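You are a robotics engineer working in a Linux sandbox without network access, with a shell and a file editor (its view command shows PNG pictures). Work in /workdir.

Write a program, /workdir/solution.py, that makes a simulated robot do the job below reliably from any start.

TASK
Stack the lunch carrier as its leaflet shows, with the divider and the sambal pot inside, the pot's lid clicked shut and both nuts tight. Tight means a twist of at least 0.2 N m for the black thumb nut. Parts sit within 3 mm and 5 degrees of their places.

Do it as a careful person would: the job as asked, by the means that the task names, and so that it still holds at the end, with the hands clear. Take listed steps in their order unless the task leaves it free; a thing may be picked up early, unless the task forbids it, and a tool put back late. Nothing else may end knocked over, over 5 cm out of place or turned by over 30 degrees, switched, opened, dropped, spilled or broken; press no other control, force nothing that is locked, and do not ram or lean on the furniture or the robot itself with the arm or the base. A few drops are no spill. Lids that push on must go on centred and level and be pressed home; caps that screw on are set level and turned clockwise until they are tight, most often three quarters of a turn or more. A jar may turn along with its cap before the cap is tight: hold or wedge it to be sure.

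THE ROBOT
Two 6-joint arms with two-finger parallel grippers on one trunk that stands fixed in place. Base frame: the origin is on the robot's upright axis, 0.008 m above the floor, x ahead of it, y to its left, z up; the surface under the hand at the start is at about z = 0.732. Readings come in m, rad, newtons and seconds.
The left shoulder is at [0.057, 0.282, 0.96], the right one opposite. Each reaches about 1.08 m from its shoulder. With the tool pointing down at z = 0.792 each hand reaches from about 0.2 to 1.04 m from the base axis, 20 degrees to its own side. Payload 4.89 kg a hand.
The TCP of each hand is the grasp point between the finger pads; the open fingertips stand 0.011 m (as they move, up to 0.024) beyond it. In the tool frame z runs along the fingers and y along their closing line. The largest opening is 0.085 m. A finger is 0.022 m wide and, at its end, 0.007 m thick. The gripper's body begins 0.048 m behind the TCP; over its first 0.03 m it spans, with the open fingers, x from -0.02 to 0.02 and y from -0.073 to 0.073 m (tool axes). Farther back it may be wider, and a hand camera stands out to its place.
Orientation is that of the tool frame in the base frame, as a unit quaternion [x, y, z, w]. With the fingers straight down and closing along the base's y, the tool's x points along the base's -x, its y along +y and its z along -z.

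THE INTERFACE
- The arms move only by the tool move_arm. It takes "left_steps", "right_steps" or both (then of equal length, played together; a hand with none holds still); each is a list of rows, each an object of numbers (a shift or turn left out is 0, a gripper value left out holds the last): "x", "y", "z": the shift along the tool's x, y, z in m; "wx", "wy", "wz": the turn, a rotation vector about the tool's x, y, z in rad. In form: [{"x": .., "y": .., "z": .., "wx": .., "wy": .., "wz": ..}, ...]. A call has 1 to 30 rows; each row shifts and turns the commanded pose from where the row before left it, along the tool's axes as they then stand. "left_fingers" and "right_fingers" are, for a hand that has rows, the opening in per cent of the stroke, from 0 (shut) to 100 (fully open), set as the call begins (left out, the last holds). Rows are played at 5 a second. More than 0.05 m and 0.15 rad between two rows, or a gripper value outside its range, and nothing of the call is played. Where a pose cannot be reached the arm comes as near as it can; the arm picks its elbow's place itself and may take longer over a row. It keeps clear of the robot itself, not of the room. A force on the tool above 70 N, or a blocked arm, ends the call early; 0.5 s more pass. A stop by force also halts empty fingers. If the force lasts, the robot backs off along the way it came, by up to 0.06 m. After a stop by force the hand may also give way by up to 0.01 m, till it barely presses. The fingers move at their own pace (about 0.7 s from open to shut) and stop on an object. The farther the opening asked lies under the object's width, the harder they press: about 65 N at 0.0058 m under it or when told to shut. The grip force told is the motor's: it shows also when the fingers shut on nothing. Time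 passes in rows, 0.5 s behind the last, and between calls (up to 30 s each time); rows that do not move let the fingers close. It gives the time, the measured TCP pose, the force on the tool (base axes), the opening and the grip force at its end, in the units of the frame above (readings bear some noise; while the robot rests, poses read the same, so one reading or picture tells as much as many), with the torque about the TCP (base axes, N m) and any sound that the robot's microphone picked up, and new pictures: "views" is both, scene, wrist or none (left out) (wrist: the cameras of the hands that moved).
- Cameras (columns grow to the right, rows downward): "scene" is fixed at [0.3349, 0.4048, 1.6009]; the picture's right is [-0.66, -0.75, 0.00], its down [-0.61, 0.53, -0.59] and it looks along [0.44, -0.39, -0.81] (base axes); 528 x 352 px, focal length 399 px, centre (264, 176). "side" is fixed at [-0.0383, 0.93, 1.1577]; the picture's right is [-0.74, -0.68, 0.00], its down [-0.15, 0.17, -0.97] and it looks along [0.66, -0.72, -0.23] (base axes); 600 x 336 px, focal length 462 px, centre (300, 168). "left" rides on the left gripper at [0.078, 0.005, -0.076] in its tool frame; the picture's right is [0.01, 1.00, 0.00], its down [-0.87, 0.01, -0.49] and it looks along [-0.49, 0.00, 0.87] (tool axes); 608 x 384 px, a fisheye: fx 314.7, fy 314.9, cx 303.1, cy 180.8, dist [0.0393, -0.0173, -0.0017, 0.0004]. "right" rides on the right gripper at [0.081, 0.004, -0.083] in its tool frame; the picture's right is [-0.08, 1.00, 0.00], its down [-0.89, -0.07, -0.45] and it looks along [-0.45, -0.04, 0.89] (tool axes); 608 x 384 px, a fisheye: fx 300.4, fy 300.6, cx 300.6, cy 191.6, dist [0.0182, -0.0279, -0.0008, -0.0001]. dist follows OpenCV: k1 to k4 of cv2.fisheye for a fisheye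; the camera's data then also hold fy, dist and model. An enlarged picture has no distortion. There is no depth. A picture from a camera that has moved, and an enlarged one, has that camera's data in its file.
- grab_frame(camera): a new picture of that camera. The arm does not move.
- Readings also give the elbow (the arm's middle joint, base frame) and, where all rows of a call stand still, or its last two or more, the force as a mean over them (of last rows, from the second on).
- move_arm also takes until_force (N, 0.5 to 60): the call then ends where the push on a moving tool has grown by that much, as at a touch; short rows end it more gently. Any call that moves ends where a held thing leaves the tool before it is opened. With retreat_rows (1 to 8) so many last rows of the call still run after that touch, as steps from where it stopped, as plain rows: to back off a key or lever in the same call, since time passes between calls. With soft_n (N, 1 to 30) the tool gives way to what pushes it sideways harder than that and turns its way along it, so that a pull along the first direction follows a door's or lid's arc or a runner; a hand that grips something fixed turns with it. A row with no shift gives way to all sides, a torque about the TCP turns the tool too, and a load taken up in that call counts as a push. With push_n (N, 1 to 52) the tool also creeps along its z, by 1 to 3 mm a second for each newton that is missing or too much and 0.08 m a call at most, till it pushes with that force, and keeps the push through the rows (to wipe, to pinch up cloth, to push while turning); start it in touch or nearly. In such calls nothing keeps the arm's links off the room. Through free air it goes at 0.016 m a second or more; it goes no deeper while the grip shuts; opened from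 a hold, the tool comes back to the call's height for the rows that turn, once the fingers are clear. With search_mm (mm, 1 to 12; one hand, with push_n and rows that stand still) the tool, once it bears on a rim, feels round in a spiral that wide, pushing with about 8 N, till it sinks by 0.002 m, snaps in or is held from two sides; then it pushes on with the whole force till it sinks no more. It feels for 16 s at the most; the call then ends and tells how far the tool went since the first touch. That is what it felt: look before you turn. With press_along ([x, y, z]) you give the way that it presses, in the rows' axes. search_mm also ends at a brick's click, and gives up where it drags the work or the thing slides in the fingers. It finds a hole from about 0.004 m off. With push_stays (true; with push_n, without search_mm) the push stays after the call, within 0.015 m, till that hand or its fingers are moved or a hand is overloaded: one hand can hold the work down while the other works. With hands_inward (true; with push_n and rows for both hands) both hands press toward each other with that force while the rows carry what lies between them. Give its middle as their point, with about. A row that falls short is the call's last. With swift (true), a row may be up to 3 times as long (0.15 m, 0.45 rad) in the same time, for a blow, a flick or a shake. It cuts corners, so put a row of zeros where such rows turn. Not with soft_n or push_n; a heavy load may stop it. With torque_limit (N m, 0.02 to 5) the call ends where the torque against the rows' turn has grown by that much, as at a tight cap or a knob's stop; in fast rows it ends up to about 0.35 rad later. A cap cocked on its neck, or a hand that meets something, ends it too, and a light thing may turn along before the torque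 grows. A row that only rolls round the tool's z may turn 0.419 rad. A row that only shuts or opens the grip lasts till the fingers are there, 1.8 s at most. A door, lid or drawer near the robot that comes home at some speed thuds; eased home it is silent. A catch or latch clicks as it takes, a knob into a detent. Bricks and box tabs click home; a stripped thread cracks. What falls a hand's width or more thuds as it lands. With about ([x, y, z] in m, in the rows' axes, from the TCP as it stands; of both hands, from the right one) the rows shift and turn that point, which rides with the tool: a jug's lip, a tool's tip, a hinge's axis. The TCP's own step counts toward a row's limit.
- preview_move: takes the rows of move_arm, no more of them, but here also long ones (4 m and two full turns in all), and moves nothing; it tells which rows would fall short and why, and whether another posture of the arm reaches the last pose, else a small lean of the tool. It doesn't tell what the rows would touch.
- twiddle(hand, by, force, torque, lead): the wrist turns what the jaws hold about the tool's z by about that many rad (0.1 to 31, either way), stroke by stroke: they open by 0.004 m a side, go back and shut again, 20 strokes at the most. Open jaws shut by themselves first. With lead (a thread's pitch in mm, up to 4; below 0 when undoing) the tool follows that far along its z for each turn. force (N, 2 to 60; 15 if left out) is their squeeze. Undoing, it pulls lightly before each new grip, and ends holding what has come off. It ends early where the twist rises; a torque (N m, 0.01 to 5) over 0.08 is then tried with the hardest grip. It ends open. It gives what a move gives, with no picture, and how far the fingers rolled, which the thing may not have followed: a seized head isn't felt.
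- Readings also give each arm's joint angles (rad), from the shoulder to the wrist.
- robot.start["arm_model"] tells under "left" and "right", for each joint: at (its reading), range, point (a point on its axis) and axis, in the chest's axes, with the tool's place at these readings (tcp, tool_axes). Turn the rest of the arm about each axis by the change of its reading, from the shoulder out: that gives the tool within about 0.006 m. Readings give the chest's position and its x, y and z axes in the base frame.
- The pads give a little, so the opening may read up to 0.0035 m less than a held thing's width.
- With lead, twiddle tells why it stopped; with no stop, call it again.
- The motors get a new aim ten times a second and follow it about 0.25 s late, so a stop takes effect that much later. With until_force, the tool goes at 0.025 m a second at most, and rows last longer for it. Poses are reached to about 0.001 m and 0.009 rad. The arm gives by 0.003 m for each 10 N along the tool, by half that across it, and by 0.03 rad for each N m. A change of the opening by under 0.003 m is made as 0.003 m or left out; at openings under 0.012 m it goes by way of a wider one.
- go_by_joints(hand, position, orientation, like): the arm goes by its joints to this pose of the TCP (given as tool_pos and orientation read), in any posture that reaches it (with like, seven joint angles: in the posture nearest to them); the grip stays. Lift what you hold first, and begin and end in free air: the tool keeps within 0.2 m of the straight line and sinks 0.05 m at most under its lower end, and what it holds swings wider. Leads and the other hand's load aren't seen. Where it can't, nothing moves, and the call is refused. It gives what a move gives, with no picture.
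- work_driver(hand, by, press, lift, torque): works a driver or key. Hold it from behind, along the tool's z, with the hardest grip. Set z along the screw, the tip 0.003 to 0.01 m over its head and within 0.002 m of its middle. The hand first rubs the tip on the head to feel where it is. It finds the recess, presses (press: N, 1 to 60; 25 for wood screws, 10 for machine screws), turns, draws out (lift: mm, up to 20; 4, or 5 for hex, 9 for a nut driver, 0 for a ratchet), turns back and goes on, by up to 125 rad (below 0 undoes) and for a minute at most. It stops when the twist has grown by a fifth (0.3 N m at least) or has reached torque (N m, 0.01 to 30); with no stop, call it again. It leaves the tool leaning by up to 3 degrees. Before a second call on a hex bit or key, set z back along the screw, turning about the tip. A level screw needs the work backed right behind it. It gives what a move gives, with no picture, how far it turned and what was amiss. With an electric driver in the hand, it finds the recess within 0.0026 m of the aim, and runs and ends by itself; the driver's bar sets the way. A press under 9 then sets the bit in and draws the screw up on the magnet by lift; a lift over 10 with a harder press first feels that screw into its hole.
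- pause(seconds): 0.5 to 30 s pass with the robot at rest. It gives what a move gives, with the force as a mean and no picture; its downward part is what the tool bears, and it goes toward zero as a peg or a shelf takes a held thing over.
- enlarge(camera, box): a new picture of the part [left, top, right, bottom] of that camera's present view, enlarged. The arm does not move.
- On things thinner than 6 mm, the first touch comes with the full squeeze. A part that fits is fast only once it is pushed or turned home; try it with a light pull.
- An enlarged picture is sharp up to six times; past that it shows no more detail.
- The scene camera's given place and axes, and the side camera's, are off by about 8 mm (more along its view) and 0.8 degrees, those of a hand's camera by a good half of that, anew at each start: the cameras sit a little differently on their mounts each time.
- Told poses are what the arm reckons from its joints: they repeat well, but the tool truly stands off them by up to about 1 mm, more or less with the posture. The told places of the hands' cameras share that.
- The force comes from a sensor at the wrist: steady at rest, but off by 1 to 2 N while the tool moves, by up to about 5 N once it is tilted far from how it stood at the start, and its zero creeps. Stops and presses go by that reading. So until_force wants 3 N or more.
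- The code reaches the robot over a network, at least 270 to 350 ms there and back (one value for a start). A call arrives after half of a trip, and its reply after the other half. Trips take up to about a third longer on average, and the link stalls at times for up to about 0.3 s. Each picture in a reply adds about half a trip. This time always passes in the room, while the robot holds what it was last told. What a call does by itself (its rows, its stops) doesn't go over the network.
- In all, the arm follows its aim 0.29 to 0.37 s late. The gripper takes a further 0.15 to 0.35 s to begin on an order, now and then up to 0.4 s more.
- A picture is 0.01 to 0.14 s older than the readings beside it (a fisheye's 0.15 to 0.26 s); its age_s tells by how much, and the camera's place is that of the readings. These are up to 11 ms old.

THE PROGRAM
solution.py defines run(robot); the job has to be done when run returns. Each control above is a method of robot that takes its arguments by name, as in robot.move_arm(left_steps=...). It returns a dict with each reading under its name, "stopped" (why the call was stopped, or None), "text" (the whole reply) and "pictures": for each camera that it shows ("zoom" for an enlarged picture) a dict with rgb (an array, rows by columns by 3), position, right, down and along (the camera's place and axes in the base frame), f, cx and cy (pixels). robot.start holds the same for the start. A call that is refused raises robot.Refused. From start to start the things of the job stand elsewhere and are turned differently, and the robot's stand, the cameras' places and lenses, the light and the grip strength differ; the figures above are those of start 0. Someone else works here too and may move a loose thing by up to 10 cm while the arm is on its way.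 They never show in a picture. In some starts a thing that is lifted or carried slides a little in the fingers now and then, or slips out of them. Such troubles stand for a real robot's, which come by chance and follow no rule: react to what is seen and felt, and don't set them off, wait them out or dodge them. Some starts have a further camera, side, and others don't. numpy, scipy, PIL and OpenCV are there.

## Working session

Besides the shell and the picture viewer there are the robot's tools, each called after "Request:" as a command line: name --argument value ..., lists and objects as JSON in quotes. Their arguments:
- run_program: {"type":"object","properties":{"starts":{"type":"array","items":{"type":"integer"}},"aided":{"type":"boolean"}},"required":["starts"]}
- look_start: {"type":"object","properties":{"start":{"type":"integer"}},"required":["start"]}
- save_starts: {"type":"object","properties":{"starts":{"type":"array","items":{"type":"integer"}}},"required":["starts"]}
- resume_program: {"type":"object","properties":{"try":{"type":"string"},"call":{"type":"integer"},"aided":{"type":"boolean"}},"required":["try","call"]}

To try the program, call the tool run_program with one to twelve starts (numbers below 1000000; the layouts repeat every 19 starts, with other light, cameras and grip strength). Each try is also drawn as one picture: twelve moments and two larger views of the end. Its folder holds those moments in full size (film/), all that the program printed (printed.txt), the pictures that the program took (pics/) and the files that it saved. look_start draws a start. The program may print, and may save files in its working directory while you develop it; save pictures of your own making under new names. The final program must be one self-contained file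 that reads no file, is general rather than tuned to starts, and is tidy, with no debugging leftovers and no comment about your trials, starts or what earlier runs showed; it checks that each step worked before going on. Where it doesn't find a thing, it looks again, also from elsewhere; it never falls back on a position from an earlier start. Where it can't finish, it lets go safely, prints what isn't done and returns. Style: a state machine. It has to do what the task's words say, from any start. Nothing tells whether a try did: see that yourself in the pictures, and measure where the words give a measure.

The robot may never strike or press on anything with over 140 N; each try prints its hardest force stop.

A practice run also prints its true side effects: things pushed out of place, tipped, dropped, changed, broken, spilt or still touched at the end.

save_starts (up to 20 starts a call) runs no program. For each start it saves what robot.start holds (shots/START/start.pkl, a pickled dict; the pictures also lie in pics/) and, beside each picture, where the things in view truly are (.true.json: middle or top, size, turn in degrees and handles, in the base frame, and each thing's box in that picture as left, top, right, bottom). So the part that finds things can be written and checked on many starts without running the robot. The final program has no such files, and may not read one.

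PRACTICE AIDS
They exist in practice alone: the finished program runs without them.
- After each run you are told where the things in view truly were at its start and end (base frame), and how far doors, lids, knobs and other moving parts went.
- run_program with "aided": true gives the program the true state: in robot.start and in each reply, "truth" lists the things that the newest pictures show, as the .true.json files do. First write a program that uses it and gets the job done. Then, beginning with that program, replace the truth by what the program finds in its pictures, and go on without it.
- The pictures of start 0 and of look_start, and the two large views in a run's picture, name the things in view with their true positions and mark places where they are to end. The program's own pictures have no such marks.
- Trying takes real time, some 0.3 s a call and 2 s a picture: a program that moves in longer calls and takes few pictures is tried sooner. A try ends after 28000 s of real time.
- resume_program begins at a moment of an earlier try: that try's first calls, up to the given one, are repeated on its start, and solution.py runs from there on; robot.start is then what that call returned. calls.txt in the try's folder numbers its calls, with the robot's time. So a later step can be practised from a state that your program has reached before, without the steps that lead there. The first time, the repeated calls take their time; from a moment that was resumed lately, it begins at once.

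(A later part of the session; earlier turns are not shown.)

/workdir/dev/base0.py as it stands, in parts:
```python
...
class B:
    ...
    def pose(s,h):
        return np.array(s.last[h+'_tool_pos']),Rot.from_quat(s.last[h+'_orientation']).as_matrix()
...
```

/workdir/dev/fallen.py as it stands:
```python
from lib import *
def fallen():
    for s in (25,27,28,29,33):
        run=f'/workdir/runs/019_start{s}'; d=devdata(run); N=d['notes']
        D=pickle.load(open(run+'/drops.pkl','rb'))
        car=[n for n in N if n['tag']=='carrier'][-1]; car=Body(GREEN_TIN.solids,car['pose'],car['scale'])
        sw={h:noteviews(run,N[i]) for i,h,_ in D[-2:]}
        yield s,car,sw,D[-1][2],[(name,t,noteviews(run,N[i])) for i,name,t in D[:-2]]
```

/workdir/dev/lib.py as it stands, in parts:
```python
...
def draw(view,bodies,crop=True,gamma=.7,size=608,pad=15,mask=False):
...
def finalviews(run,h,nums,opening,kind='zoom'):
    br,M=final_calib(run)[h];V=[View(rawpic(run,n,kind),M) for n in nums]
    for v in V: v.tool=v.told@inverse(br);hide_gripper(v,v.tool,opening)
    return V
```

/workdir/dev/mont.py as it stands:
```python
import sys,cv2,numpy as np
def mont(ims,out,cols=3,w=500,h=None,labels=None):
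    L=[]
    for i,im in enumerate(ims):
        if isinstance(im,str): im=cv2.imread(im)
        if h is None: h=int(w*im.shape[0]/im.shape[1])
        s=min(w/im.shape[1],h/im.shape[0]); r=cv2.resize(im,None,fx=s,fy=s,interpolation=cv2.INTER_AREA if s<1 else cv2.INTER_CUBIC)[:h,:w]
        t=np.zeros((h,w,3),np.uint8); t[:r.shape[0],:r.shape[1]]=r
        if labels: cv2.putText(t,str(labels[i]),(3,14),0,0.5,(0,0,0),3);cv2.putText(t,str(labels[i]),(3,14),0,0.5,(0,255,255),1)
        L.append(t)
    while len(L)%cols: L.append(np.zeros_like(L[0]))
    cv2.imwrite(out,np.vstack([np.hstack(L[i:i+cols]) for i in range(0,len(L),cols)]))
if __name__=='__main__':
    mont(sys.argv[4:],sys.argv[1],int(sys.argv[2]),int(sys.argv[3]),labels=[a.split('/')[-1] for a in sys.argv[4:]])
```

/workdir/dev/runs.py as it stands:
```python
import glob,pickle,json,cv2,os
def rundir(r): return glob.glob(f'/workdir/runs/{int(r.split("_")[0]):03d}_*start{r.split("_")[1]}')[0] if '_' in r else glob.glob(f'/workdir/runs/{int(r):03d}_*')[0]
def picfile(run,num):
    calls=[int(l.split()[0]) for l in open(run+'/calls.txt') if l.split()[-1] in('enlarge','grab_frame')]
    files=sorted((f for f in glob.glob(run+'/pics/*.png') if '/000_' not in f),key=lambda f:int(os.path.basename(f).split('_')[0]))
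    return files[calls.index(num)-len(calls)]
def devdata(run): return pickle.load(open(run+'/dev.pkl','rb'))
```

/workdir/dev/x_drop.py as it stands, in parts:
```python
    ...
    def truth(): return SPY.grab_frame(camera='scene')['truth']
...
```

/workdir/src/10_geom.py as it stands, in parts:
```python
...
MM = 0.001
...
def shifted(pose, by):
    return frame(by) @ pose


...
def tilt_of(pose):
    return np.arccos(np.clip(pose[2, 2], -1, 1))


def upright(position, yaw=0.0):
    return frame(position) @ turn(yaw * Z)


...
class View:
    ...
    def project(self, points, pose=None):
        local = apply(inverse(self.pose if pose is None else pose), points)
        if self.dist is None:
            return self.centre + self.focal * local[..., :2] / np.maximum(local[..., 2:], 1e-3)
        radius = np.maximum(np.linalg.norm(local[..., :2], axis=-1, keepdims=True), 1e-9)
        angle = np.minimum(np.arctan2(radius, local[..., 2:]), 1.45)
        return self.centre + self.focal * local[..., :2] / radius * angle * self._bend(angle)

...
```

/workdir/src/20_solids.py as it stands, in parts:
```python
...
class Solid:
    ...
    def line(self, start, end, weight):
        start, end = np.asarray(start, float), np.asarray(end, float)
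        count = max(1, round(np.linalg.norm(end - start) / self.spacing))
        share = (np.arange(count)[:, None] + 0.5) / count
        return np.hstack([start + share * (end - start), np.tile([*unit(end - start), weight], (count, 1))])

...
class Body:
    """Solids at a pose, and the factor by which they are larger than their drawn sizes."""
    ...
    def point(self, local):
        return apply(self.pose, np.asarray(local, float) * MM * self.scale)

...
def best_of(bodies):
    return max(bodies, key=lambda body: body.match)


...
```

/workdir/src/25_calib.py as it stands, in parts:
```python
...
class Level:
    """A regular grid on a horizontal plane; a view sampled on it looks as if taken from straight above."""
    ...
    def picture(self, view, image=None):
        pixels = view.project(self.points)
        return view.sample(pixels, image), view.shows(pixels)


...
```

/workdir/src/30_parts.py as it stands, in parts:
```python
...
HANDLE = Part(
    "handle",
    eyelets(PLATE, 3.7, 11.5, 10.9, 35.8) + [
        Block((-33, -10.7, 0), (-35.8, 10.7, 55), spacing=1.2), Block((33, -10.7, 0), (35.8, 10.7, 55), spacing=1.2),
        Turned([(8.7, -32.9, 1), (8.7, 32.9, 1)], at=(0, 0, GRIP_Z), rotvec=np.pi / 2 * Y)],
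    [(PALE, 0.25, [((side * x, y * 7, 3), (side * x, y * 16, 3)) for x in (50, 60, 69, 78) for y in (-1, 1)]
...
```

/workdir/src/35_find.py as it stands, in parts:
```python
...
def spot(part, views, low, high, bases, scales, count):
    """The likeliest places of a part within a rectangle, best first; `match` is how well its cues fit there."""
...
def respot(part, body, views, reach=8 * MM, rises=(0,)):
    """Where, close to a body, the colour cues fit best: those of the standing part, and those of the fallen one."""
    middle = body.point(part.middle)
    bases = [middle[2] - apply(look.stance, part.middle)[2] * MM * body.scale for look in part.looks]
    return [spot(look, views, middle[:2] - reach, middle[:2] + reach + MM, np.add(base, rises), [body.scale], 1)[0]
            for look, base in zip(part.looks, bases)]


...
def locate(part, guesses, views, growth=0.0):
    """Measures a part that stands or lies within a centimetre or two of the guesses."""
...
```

```bash
cd /workdir; . dev/env; P=runs/027_start152/pics; python dev/mont.py /tmp/v/a.png 4 400 $P/310_zoom.png $P/312_zoom.png $P/321_zoom.png $P/323_zoom.png $P/325_zoom.png $P/327_zoom.png $P/336_zoom.png $P/338_zoom.png $P/340_zoom.png $P/342_zoom.png $P/352_zoom.png $P/354_zoom.png $P/356_zoom.png $P/359_zoom.png $P/389_zoom.png $P/391_zoom.png; sed -n 60,200p src/30_parts.py
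```

```text
    def may_fall(self, axis, cues, **grip):
        """Adds how the part looks when it lies on its side, fallen over about this axis."""
        pose = turn(np.pi / 2 * axis) @ frame(-self.middle)
        lowest = min(apply(pose, solid.corners())[:, 2].min() for solid in self.core)
        self.fallen = replace(self, cues=cues, stance=shifted(pose, -lowest * Z), gape=9.0, **grip)


def bowl(height, foot):
    under = [(0, 0, 0)] + ([(58.5, 0, 0.3), (58.5, foot, 0)] if foot else [])
    return Turned(under + [(62, foot, 0.3), (62, height - 2.1, 0), (63.45, height - 2.1, 1), (63.45, height, 1),
                           (59.8, height, 1), (59.8, height - 2.1, 1), (60, height - 2.1, 0), (60, foot + 3, 0),
                           (0, foot + 3, 0)], flank=0.5, spacing=4)


def eyelets(top, bore, radius, neck, root):
    solids, low = [], top - 2.9
    for side in (-1, 1):
        joint = side * (ROD_X - np.sqrt(radius ** 2 - neck ** 2))
        lines = [((side * root, y, z), (joint, y, z), 1) for y in (-neck, neck) for z in (low, top)]
        solids += [Turned([(bore, low, 0.6), (radius, low, 0.6), (radius, top, 1), (bore, top, 1.5), (bore, low, 0)],
                          at=(side * ROD_X, 0, 0), spacing=1.5),
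                   Block((side * root, 0.3 - neck, low), (side * (ROD_X - bore - 1), neck - 0.3, top + 0.3),
                         lines=lines, spacing=2)]
    return solids


def ring(more, more_z, less, less_z, count=16):
    """Pairs of points on two circles round the upright axis."""
    return list(zip(circle_of(more_z * Z, more, count), circle_of(less_z * Z, less, count)))


def quarters(*rings):
    """The pairs of these rings, sorted by the quarter of the circle in which they lie."""
    return [[pair for pairs in rings for pair in pairs[first:first + 4]] for first in range(0, 16, 4)]


def all_round(z, cost=lambda yaw: 0.0):
    return [(z * Z, yaw, cost(yaw)) for yaw in np.radians(np.arange(0, 360, 15))]


ROD_TIPS = [Turned([(2.95, 166.4, 0), (2.95, ROD_TOP - 1.5, 1), (1.97, ROD_TOP, 1), (0, ROD_TOP, 0)],
                   at=(side * ROD_X, 0, 0), spacing=1) for side in (-1, 1)]
RODS = ROD_TIPS + [solid for side in (-1, 1) for solid in (
    Turned([(2.95, 27, 0), (2.95, 166.4, 0.3)], at=(side * ROD_X, 0, 0)),
    Block((side * 62, -5.9, 22), (side * 81, 5.9, 27), 0.6))]
POT_SEAT = Turned([(25.5, FLOOR + 0.3, 0.3), (25.5, 15, 0.5), (21.8, 15, 0.5), (21.8, FLOOR + 0.3, 0.3)])
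RIM_CUES = [(DARK, 0.3, ring(61.6, 57, 56, 57, 32)), (DARK, 0.15, ring(61.6, 57, 67, 57, 32))]
TIN = dict(cues=RIM_CUES, faintest=0.2, width=3.6, depth=11,
           holds=[(apply(turn(yaw * Z), (0, side * 61.4, 47)), yaw, abs(np.sin(yaw))) for side in (-1, 1)
                  for yaw in np.radians([0, 15, -15, 30, -30, 180, 195, 165, 210, 150])])
TIN_EARS = eyelets(43.9, 4.0, 9.5, 6.0, 62.0)

GREEN_TIN = Part("green tin", [bowl(BASE_HEIGHT, 0)], ears=RODS, redness=(-np.inf, -0.15), **TIN)
YELLOW_TIN = Part("yellow tin", [bowl(TIN_HEIGHT, FOOT), POT_SEAT], ears=TIN_EARS, redness=(0.05, 0.3), **TIN)
RED_TIN = Part("red tin", [bowl(TIN_HEIGHT, FOOT)], ears=TIN_EARS, redness=(0.42, np.inf), **TIN)
DIVIDER = Part(
    "divider",
    [Block((-1.55, -57.9, 0), (1.55, 57.9, DIVIDER_HEIGHT), spacing=2)],
    [(PALE, 0.8, [((0, y, 40), (x, y, 40)) for x in (-40, 40) for y in range(-50, 51, 25)]),
     (PALE, 0.8, [((0, side * 52, z), (0, side * 65, z)) for side in (-1, 1) for z in (6, 22, 40)]),
     ((0, -1, 1), 0.3, [((0, y, z), (0, np.sign(y) * 70, z)) for y in (-40, -15, 15, 40) for z in (22, 40)])],
    oblong=True, doubt=4.5, width=3.1, depth=9,
    holds=[((0, y, 33.8), side * np.pi / 2, abs(y) / 200) for y in (0, -15, 15, -30, 30) for side in (-1, 1)])
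POT = Part(
    "sambal pot",
    [Turned([(0, 0, 0), (19.5, 0, 0), (21, 1.5, 1), (21, POT_SHOULDER, 1), (18.55, POT_SHOULDER, 0.3), (18.55, 30, 1),
             (17.6, POT_HEIGHT, 0.5), (15.9, POT_HEIGHT, 1), (15.9, 28.1, 1), (0, 28.1, 0)], spacing=2)],
    [(PALE, 0.4, ring(18, 29, 9, 29) + ring(18, 29, 13, 29)), (WHITISH, 0.25, ring(18, 29, 32, 15)),
     (REDDISH, 0.2, ring(4, 29, 18, 29))],
    holds=all_round(18), width=42, squeezes=(1.3, 1.7, 2.1), depth=6.5)
ORANGE_LID = Part(
    "orange lid",
    [Turned([(0, 9.8, 0), (18.5, 9.8, 0.6), (18.5, 1.1, 0.6), (19.6, 0, 1), (22.45, 0, 1), (22.45, 10.45, 1),
             (20.95, CAP_HEIGHT, 1), (0, CAP_HEIGHT, 0)], spacing=1.5)],
    [(ORANGE, 0.12, pairs) for pairs in quarters(ring(18, 11, 28, 6), ring(8, 11, 29, 6), ring(13, 11, 34, 6))],
    holds=all_round(7.5), width=44.9, squeezes=(3.2, 4.2), depth=4.5)
GREEN_LID = Part(
    "green lid",
    [Turned([(0, 0, 0), (58.5, 0, 0.1), (58.5, FOOT, 0), (63.4, FOOT, 1), (63.4, 6.9, 1), (62.6, 7.7, 0), (0, 7.7, 0)],
            spacing=4),
     Turned([(10.5, 8, 1), (10.5, 24.55, 0.5), (9.1, 26, 1), (0, 26, 0)], spacing=1.5)],
    [(GREENISH, 0.3, ring(58, 7, 69, 7, 24) + ring(40, 7, 72, 7)), (DARK, 0.5, ring(5, 22, 70, 7)),
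     ((0, -1, 0), 0.5, ring(5, 22, 25, 7))],
    ears=eyelets(8.0, 3.75, 9.5, 6.2, 63.4),
    holds=all_round(18, lambda yaw: 0.25 * abs(np.cos(yaw))), width=21, depth=7)
HANDLE = Part(
    "handle",
    eyelets(PLATE, 3.7, 11.5, 10.9, 35.8) + [
        Block((-33, -10.7, 0), (-35.8, 10.7, 55), spacing=1.2), Block((33, -10.7, 0), (35.8, 10.7, 55), spacing=1.2),
        Turned([(8.7, -32.9, 1), (8.7, 32.9, 1)], at=(0, 0, GRIP_Z), rotvec=np.pi / 2 * Y)],
    [(PALE, 0.25, [((side * x, y * 7, 3), (side * x, y * 16, 3)) for x in (50, 60, 69, 78) for y in (-1, 1)]
      + [((side * 83, 0, 3), (side * 92, 0, 3))] * 2) for side in (-1, 1)]
    + [((0.5, -1, -0.5), 0.4, [((x, 0, 48), (x, y, 48)) for x in range(-26, 27, 13) for y in (-17, 17)])],
    oblong=True, faintest=0.35, holds=[(GRIP_Z * Z, yaw, 0.0) for yaw in (0, np.pi)], width=17.4, depth=12)
NUT = Part(
    "thumb nut",
    [Turned([(0, 1.1, 0), (3.5, 1.1, 2), (4, 0, 0.4), (7.9, 0, 0.4), (7.9, 3.9, 0.4), (12.7, 3.9, 0.4), (13.6, 5.1, 1),
             (13.6, 13.4, 1), (12.2, NUT_HEIGHT, 1), (0, NUT_HEIGHT, 0)], spacing=1.5),
     Turned([(3.2, NUT_HEIGHT, 1.5)], spacing=0.5)],
    [(BLACKISH, 0.8, pairs) for pairs in quarters(ring(8, 14, 24, 8), ring(10, 8, 19, 8))],
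    holds=all_round(10.5), width=26.8, depth=6)
LARGE_FIRST = [YELLOW_TIN, RED_TIN, GREEN_LID, DIVIDER, HANDLE, POT, ORANGE_LID, NUT]

FACE = ([((side * 13, y, 2), (side * 30, y, 2)) for side in (-1, 1) for y in (-45, -15, 15, 45)]
        + [((x, side * 50, 2), (x, side * 67, 2)) for side in (-1, 1) for x in (-10, 10)])
DIVIDER.may_fall(
    Y, [(PALE, 0.6, FACE), ((0, -1, 1), 0.25, FACE)], width=DIVIDER_HEIGHT, squeezes=(3.5, 4.5), depth=4.5,
    holds=[((0, y, 1.55), side * np.pi / 2, 0.42 - abs(y) / 100) for y in (-42, 42, -26, 26) for side in (-1, 1)])
HANDLE.may_fall(
    X, [(PALE, 0.2, [((side * x, 26, 11), (side * x, y, 11)) for x in (45, 58) for y in (10, 42)]
         + [((side * 34.4, y, 11), (side * x, y, 11)) for x in (18, 50) for y in (0, 12)]) for side in (-1, 1)]
    + [((0.5, -1, -0.5), 0.4, [((x, -18, 11), (x, y, 11)) for x in (-24, -8, 8, 24) for y in (-36, 0)])],
    width=71.6, depth=4)
POT.may_fall(X, [(WHITISH, 0.25, ring(8, 21, 36, 21) + ring(13, 21, 30, 21))], depth=8)
ORANGE_LID.may_fall(X, [(ORANGE, 0.22, pairs) for pairs in quarters(ring(4, 22, 28, 22))], depth=4)
NUT.may_fall(X, [(BLACKISH, 0.8, pairs) for pairs in quarters(ring(5, 13, 22, 13), ring(5, 13, 26, 13))], depth=4)

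SHEET = Block((-210, 0, 0), (210, -1, 297), rotvec=0.47 * X)
LEAFLET = Part(
    "leaflet", [SHEET],
    [(PALE, 0.25, [((x, -4, 7), (x, 8, 0)) for x in range(-200, 201, 40)]),
     (PALE, 0.25, [((side * 203, -z / 2, z), (side * 218, -z / 2, z)) for z in (7, 30) for side in (-1, 1)])],
    oblong=True)
# The lower and the upper loose tin in the leaflet's picture of the finished stack.
PICTURED_TINS = apply(SHEET.pose, [[(x, 0, z) for x in range(13, 38, 4)] for z in (31, 48)])


@dataclass(eq=False)
class Step:
    """One picture of the leaflet."""
    part: Part
    hand: str
    seat: np.ndarray        # where the part belongs, from under the middle of the green tin
    entry: float            # the height over its seat at which it meets what takes it
    host: list              # the solids that take it
    proud: float = 0.0      # how far over its seat it may rest until it is pressed or screwed home
    action: str = "fit"     # or, for a nut that is on its rod already, "start" or "tighten"
    raised: float = 0.0     # how far over its seat the part was seen after this step

    @property
    def place(self):
```

View /tmp/v/a.png

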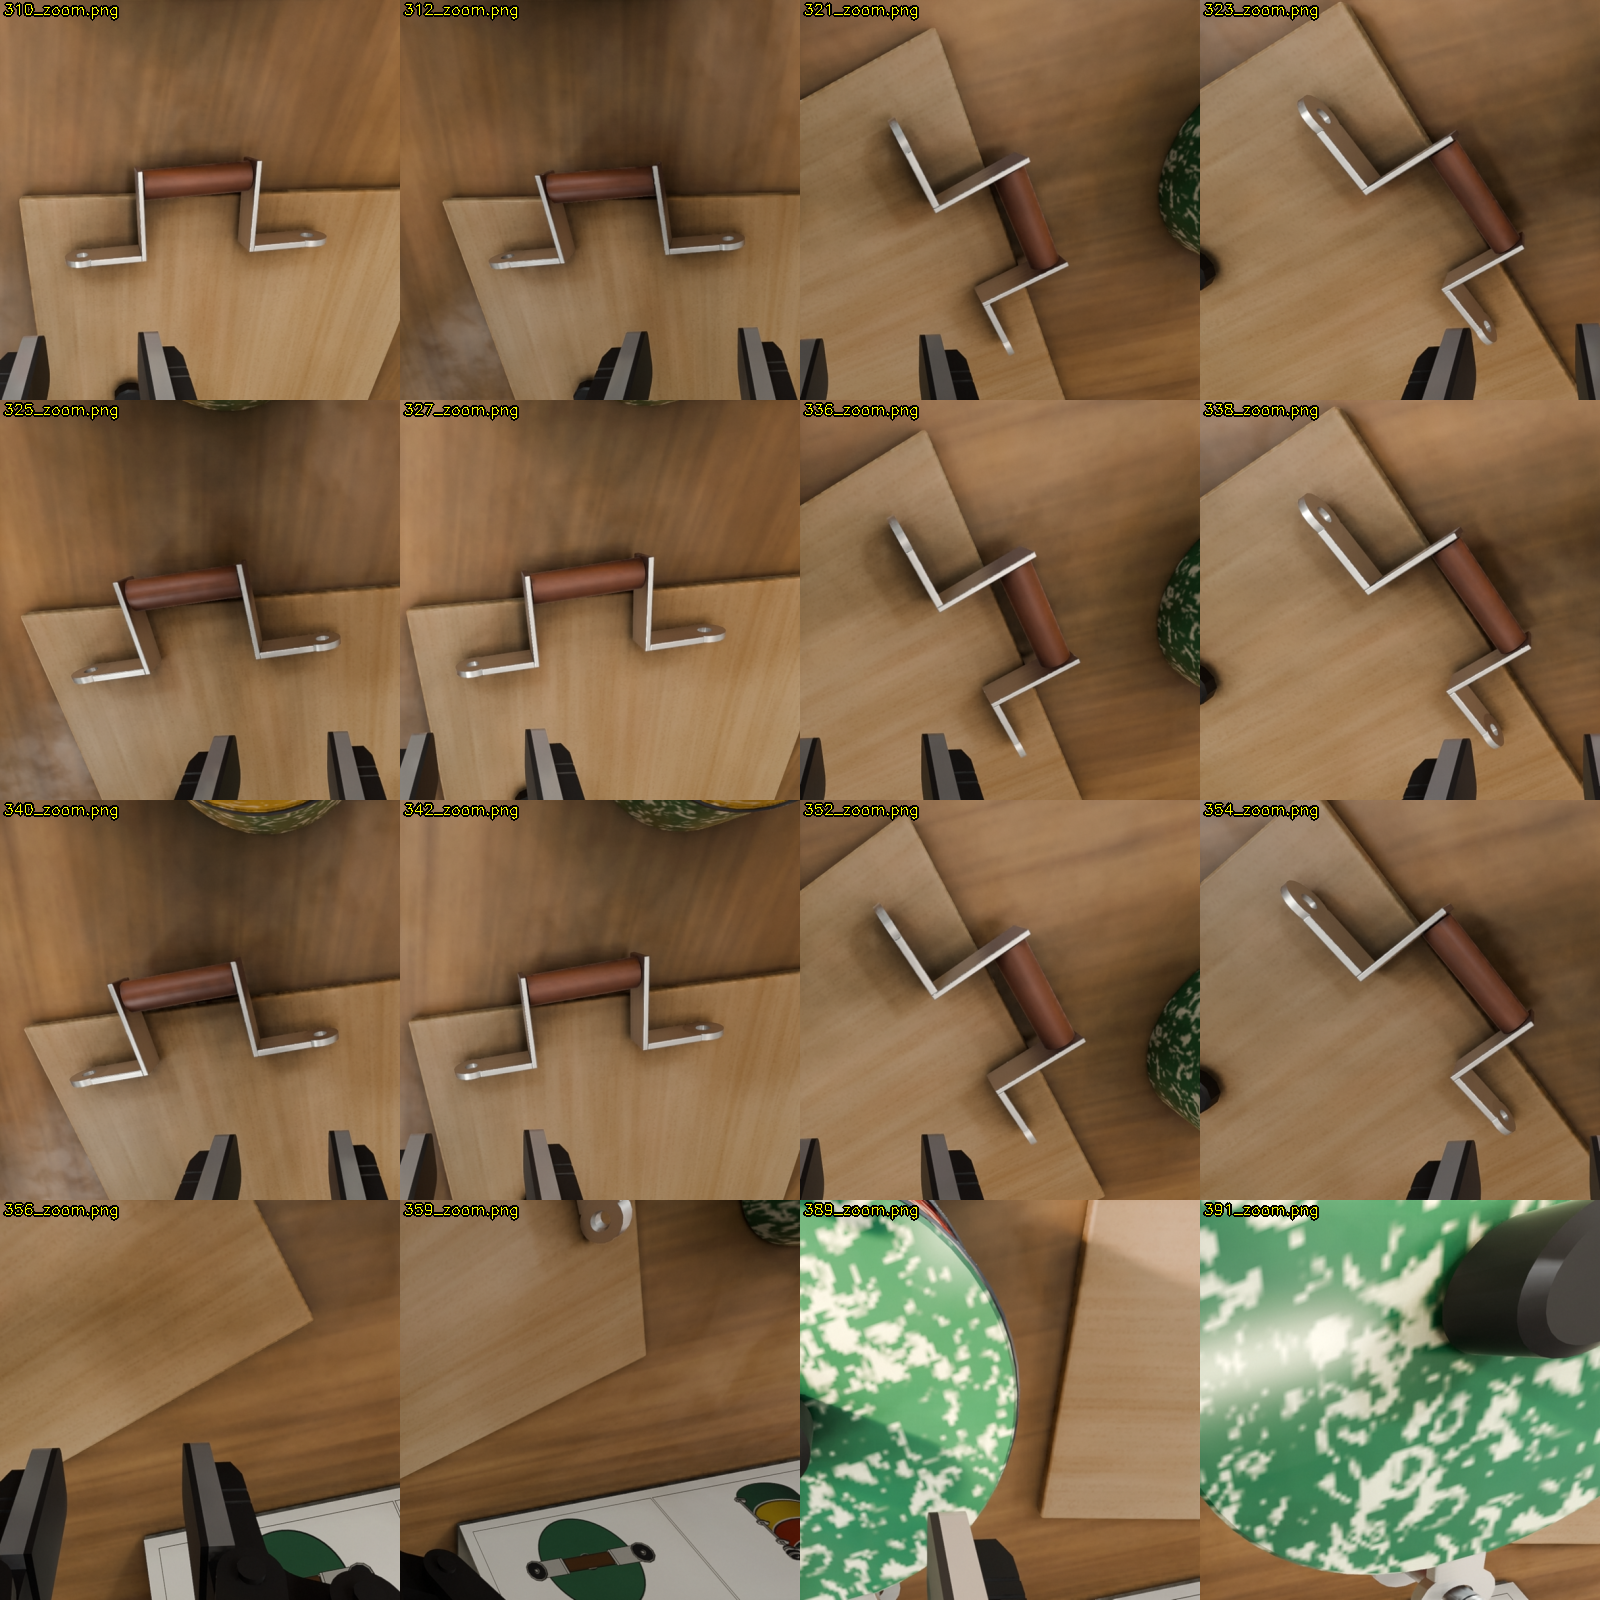

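```bash
cd /workdir; . dev/env; sed -n 300,360p runs/027_start152/calls.txt | cut -c1-220; cat > /tmp/t152.py <<'E'
from lib import *
np.set_printoptions(precision=2,suppress=True,linewidth=150)
run='runs/027_start152'
T=json.load(open('dev/truth.json'))['0'];s=T['green tin']['size'][2]/.184;print(s,{k:v['centre'] for k,v in T.items()})
ims=[];out=[]
g=None
for nums in ([305,307],[305,307,310,312],[321,323],[321,323,325,327],[336,338],[336,338,340,342],[352,354]):
    V=finalviews(run,'right',nums,.035)
    if g is None: g=Body(HANDLE.solids,upright((.758,-.11,.74)),s)
    G=respot(HANDLE,g,V,.02,np.arange(-3,4)*8*MM)
    print([('%.2f'%b.match,b.point(HANDLE.middle)/MM) for b in G])
    b=locate(HANDLE,G,V);like=best_of(respot(HANDLE,b,V)).match
    print(nums,'match %.2f like %.2f'%(b.match,like),b.point(HANDLE.middle)/MM,np.degrees(tilt_of(b.pose)),b.pose[:3,0])
    if b.match>.5: g=b
    out.append(b.pose)
    ims.append(draw(V[-1],[b],size=400))
pickle.dump(out,open('/tmp/h152.pkl','wb'))
cv2.imwrite('/tmp/v/a.png',np.vstack([np.hstack(ims[:4]),np.hstack(ims[3:7])]))
E
time python /tmp/t152.py
```

```text
300 710.8 s move_arm
301 712.4 s move_arm
302 714.0 s move_arm
303 717.2 s move_arm
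304 719.2 s move_arm
305 721.0 s move_arm
306 723.5 s move_arm
307 723.9 s enlarge
308 726.1 s move_arm
309 726.4 s enlarge
310 741.9 s move_arm
311 742.3 s enlarge
312 744.7 s move_arm
313 745.1 s enlarge
314 760.3 s move_arm
315 760.7 s enlarge
316 762.9 s move_arm
317 763.2 s enlarge
318 776.8 s move_arm
319 777.1 s enlarge
320 779.3 s move_arm
321 779.7 s enlarge
322 794.2 s move_arm
323 794.6 s enlarge
324 796.8 s move_arm
325 797.1 s enlarge
326 809.6 s move_arm
327 812.9 s move_arm
328 813.3 s enlarge
329 815.5 s move_arm
330 815.8 s enlarge
331 823.4 s move_arm
332 823.8 s grab_frame
333 826.6 s move_arm
334 826.9 s grab_frame
335 830.1 s move_arm
336 830.5 s grab_frame
337 832.9 s move_arm
338 833.3 s grab_frame
339 843.1 s move_arm
340 847.0 s move_arm
341 847.4 s enlarge
342 850.0 s move_arm
343 850.4 s enlarge
344 865.4 s move_arm
345 865.7 s enlarge
346 869.0 s move_arm
347 869.3 s enlarge
348 882.9 s move_arm
349 883.3 s enlarge
350 885.5 s move_arm
351 885.9 s enlarge
352 900.2 s move_arm
353 900.5 s enlarge
354 902.8 s move_arm
355 903.1 s enlarge
356 918.2 s move_arm
357 918.5 s enlarge
358 921.1 s move_arm
359 921.5 s enlarge
360 937.2 s move_arm
0.9619565217391304 {'green tin': [0.782, 0.053, 0.82], 'blue divider': [0.999, -0.291, 0.762], 'yellow tin': [0.63, 0.248, 0.77], 'sambal pot': [0.684, -0.034, 0.747], 'red tin': [0.842, 0.27, 0.77], 'green lid': [0.959, -0.171, 0.754], 'carrying handle': [0.862, -0.191, 0.768], 'orange lid': [0.812, -0.226, 0.747], 'nut0': [0.86, -0.267, 0.749], 'nut1': [0.73, -0.378, 0.739], 'tin board': [0.777, 0.281, 0.737], 'lid board': [0.916, -0.217, 0.743]}
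[('0.16', array([ 764.  , -126.  ,  790.45])), ('0.26', array([ 778.  , -128.  ,  758.45]))]
[305, 307] match 0.16 like 0.36 [ 787.14 -125.49  753.46] 90.00000000002517 [-0.42  0.91 -0.  ]
[('0.12', array([766.  , -90.  , 766.45])), ('0.26', array([ 778.  , -130.  ,  750.45]))]
[305, 307, 310, 312] match 0.32 like 0.35 [ 781.35 -136.53  753.01] 89.99999999947163 [-0.91 -0.42  0.  ]
[('0.28', array([ 778.  , -122.  ,  774.45])), ('0.26', array([ 750.  , -130.  ,  790.45]))]
[321, 323] match 0.22 like 0.26 [ 783.76 -116.28  770.37] 45.781967232229185 [0.6  0.44 0.67]
[('0.25', array([ 776.  , -122.  ,  774.45])), ('0.26', array([ 756.  , -130.  ,  750.45]))]
[321, 323, 325, 327] match 0.34 like 0.33 [ 756.29 -138.76  754.48] 89.99999999943209 [ 0.88  0.47 -0.  ]
[('0.33', array([ 754.  , -122.  ,  774.45])), ('0.30', array([778.  , -92.  , 766.45]))]
[336, 338] match 0.23 like 0.35 [ 763.02 -113.98  772.33] 34.96100120285669 [0.7  0.51 0.5 ]
[('0.27', array([ 754.  , -122.  ,  774.45])), ('0.34', array([778.  , -92.  , 766.45]))]
[336, 338, 340, 342] match 0.64 like 0.45 [ 789.85 -104.74  752.95] 90.00000000116127 [-0.87 -0.49  0.  ]
[('0.23', array([799.85, -92.74, 728.95])), ('0.37', array([ 769.85, -116.74,  744.95]))]
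[352, 354] match 0.29 like 0.42 [ 762.31 -112.31  753.51] 67.54875478586327 [-0.76 -0.65 -0.01]
real	1m57.980s
user	1m57.994s
sys	0m0.648s
```

View /tmp/v/a.png

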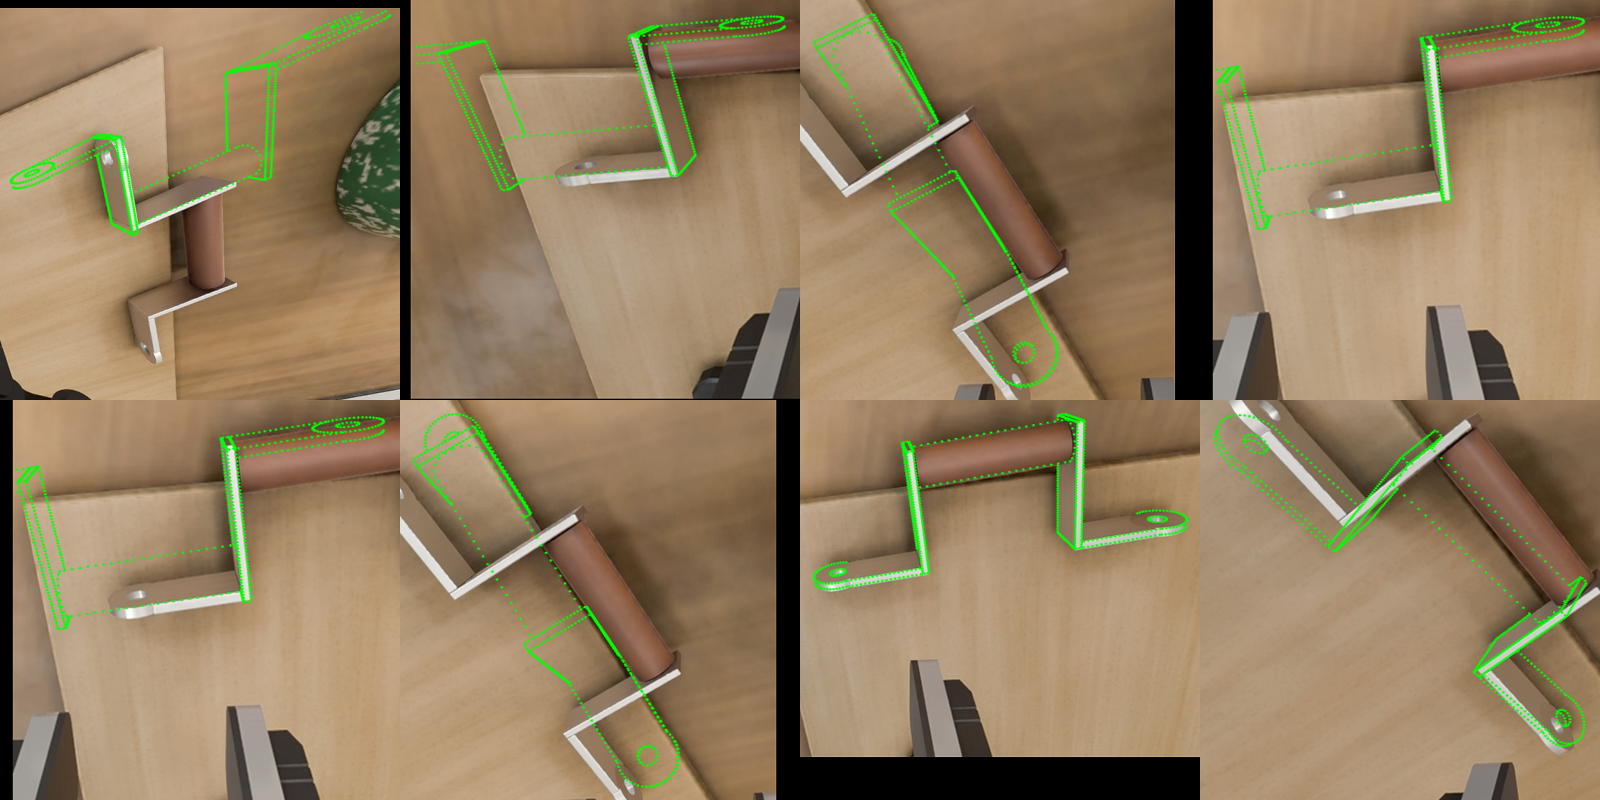

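```bash
cd /workdir; . dev/env; cat > /tmp/t152b.py <<'E'
from lib import *
np.set_printoptions(precision=2,suppress=True,linewidth=150)
run='runs/027_start152'
s=.962
ims=[]
for n in (305,310,321,325,336,340,352,354):
    v=finalviews(run,'right',[n],.035)[0]
    L=Level(np.array([.64,-.26]),np.array([.96,.04]),.748,.8*MM)
    im,valid=L.picture(v,v.rgb.astype(np.float32))
    im=np.ascontiguousarray((im*valid[...,None]).astype(np.uint8)[...,::-1])
    for x in np.arange(.65,.96,.05): cv2.line(im,(int((x-.64)/.0008),0),(int((x-.64)/.0008),400),(0,255,0),1)
    for y in np.arange(-.25,.04,.05): cv2.line(im,(0,int((y+.26)/.0008)),(400,int((y+.26)/.0008)),(0,255,0),1)
    cv2.putText(im,str(n),(5,20),0,.6,(0,255,255),2)
    ims.append(im)
cv2.imwrite('/tmp/v/a.png',np.vstack([np.hstack(ims[:4]),np.hstack(ims[4:])]))
E
time python /tmp/t152b.py
```

```text
real	0m0.735s
user	0m0.667s
sys	0m0.066s
```

View /tmp/v/a.png

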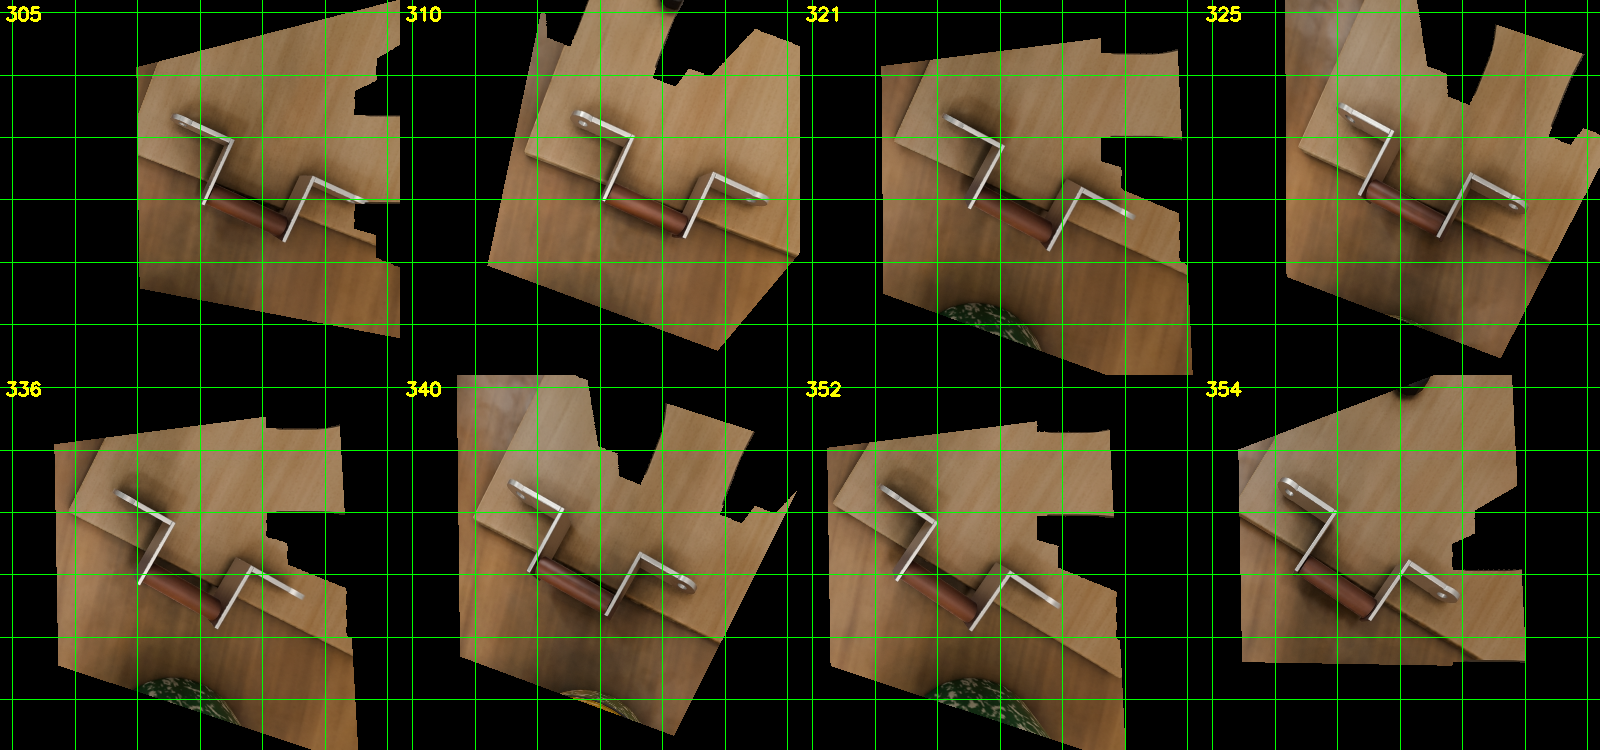

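```bash
cd /workdir; . dev/env; cat dev/t_fallen.py; cat > /tmp/t152c.py <<'E'
from lib import *
np.set_printoptions(precision=2,suppress=True,linewidth=150)
run='runs/027_start152'
s=.962
P=pickle.load(open('/tmp/h152.pkl','rb'))[5]
g=Body(HANDLE.solids,shifted(P,(-.032,0,0)),s);g.match=.6
V=finalviews(run,'right',[352,354],.035)
G=respot(HANDLE,g,V,.02,np.arange(-3,4)*8*MM)
print([('%.2f'%b.match,b.point(HANDLE.middle)/MM,b.pose[:3,0]) for b in G])
for gs in (G,[g]):
    b=locate(HANDLE,gs,V);like=best_of(respot(HANDLE,b,V)).match
    print('match %.2f like %.2f'%(b.match,like),b.point(HANDLE.middle)/MM,np.degrees(tilt_of(b.pose)),b.pose[:3,0])
pickle.dump(b.pose,open('/tmp/h152b.pkl','wb'))
ims=[]
for nums in ([379,381,383,385],[420,422,424,426]):
    V=finalviews(run,'right',nums,.085,'right')
    print([('%.2f'%c.match,c.point(HANDLE.middle)/MM) for c in respot(HANDLE,b,V)])
    print([('%.2f'%c.match,c.point(HANDLE.middle)/MM) for c in spot(HANDLE.fallen,V,(.45,-.55),(1.05,.2),.7315+np.array([0,.012,.03,.05]),[s],5)])
    ims+=[draw(v,[b],size=400) for v in V][:4] if nums[0]==379 else [cv2.resize(cv2.getRectSubPix(v.rgb[...,::-1].copy(),(160,160),tuple(map(float,v.project(b.point(HANDLE.middle)[None])[0]))),(400,400),interpolation=cv2.INTER_CUBIC) for v in V]
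cv2.imwrite('/tmp/v/a.png',np.vstack([np.hstack(ims[:4]),np.hstack(ims[4:])]))
E
time python /tmp/t152c.py
```

```text
from fallen import *
cv2.setNumThreads(1)
P={p.name:p for p in LARGE_FIRST}
for s,car,sw,T,F in fallen():
    z=car.position[2]
    for name,t,V in F:
        part=P[name]
        if part.ears and t['tilt']<3: continue
        t0=time.time(); side=1 if part.ears else -1
        near,far=car.position[1]+np.sort([.54*side,-.28*side])
        G=[]
        for look in part.looks:
            G+=[(g,look is not part) for g in spot(look,sw['left' if part.ears else 'right'],np.array([.34,near]),np.array([1.12,far]),z+np.array([0,.01] if look is part else [0,.012,.03,.05]),[car.scale],4)]
        G.sort(key=lambda g:-g[0].match); E=[np.linalg.norm(g.point(part.middle)-t['centre'])*1e3 for g,_ in G]
        g=[g for (g,_),e in zip(G,E) if e<40]
        print(s,name,t['tilt'],' '.join(f"{g.match:.2f}{'f'*f}{'*'*int(e<40)}" for (g,f),e in list(zip(G,E))[:5]),end=' | ');t1=time.time()
        if not g: print(); continue
        r=respot(part,g[0],V,20*MM,np.arange(-3,4)*8*MM); b=locate(part,r,V)
        print('re',(r.point(part.middle)-t['centre']).round(3)*1e3,'m',round(b.match,2),'tilt',np.degrees(tilt_of(b.pose)).round(),((b.point(part.middle)-t['centre'])*1e3).round(1),'like',round(respot(part,b,V).match,2),f'{t1-t0:.0f}+{time.time()-t1:.0f}s',flush=True)
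[('0.25', array([ 737.85, -112.74,  744.95]), array([0.71, 0.71, 0.  ])), ('0.50', array([751.85, -92.74, 752.95]), array([-0.94, -0.34,  0.  ]))]
match 0.21 like 0.48 [754.15 -97.23 750.59] 109.18801156476928 [-0.92 -0.38 -0.03]
match 0.61 like 0.41 [ 757.2  -104.33  752.95] 90.00000000071765 [-0.83 -0.56 -0.  ]
[('0.26', array([ 759.2 , -110.33,  752.95])), ('0.45', array([ 765.2 , -104.33,  752.95]))]
[('0.50', array([754.  , -90.  , 754.56])), ('0.48', array([776.  ,   6.  , 742.56])), ('0.47', array([882.  , 186.  , 742.56])), ('0.43', array([862.  , 142.  , 772.56])), ('0.43', array([1040.  ,  -42.  ,  742.56]))]
[('0.28', array([ 759.2 , -110.33,  752.95])), ('0.49', array([ 765.2 , -106.33,  752.95]))]
[('0.52', array([754.  , -92.  , 754.56])), ('0.47', array([778.  ,   4.  , 742.56])), ('0.42', array([1026.  ,  -42.  ,  754.56])), ('0.40', array([736.  ,  54.  , 742.56])), ('0.40', array([864.  , 130.  , 772.56]))]
real	0m24.743s
user	0m24.461s
sys	0m0.276s
```

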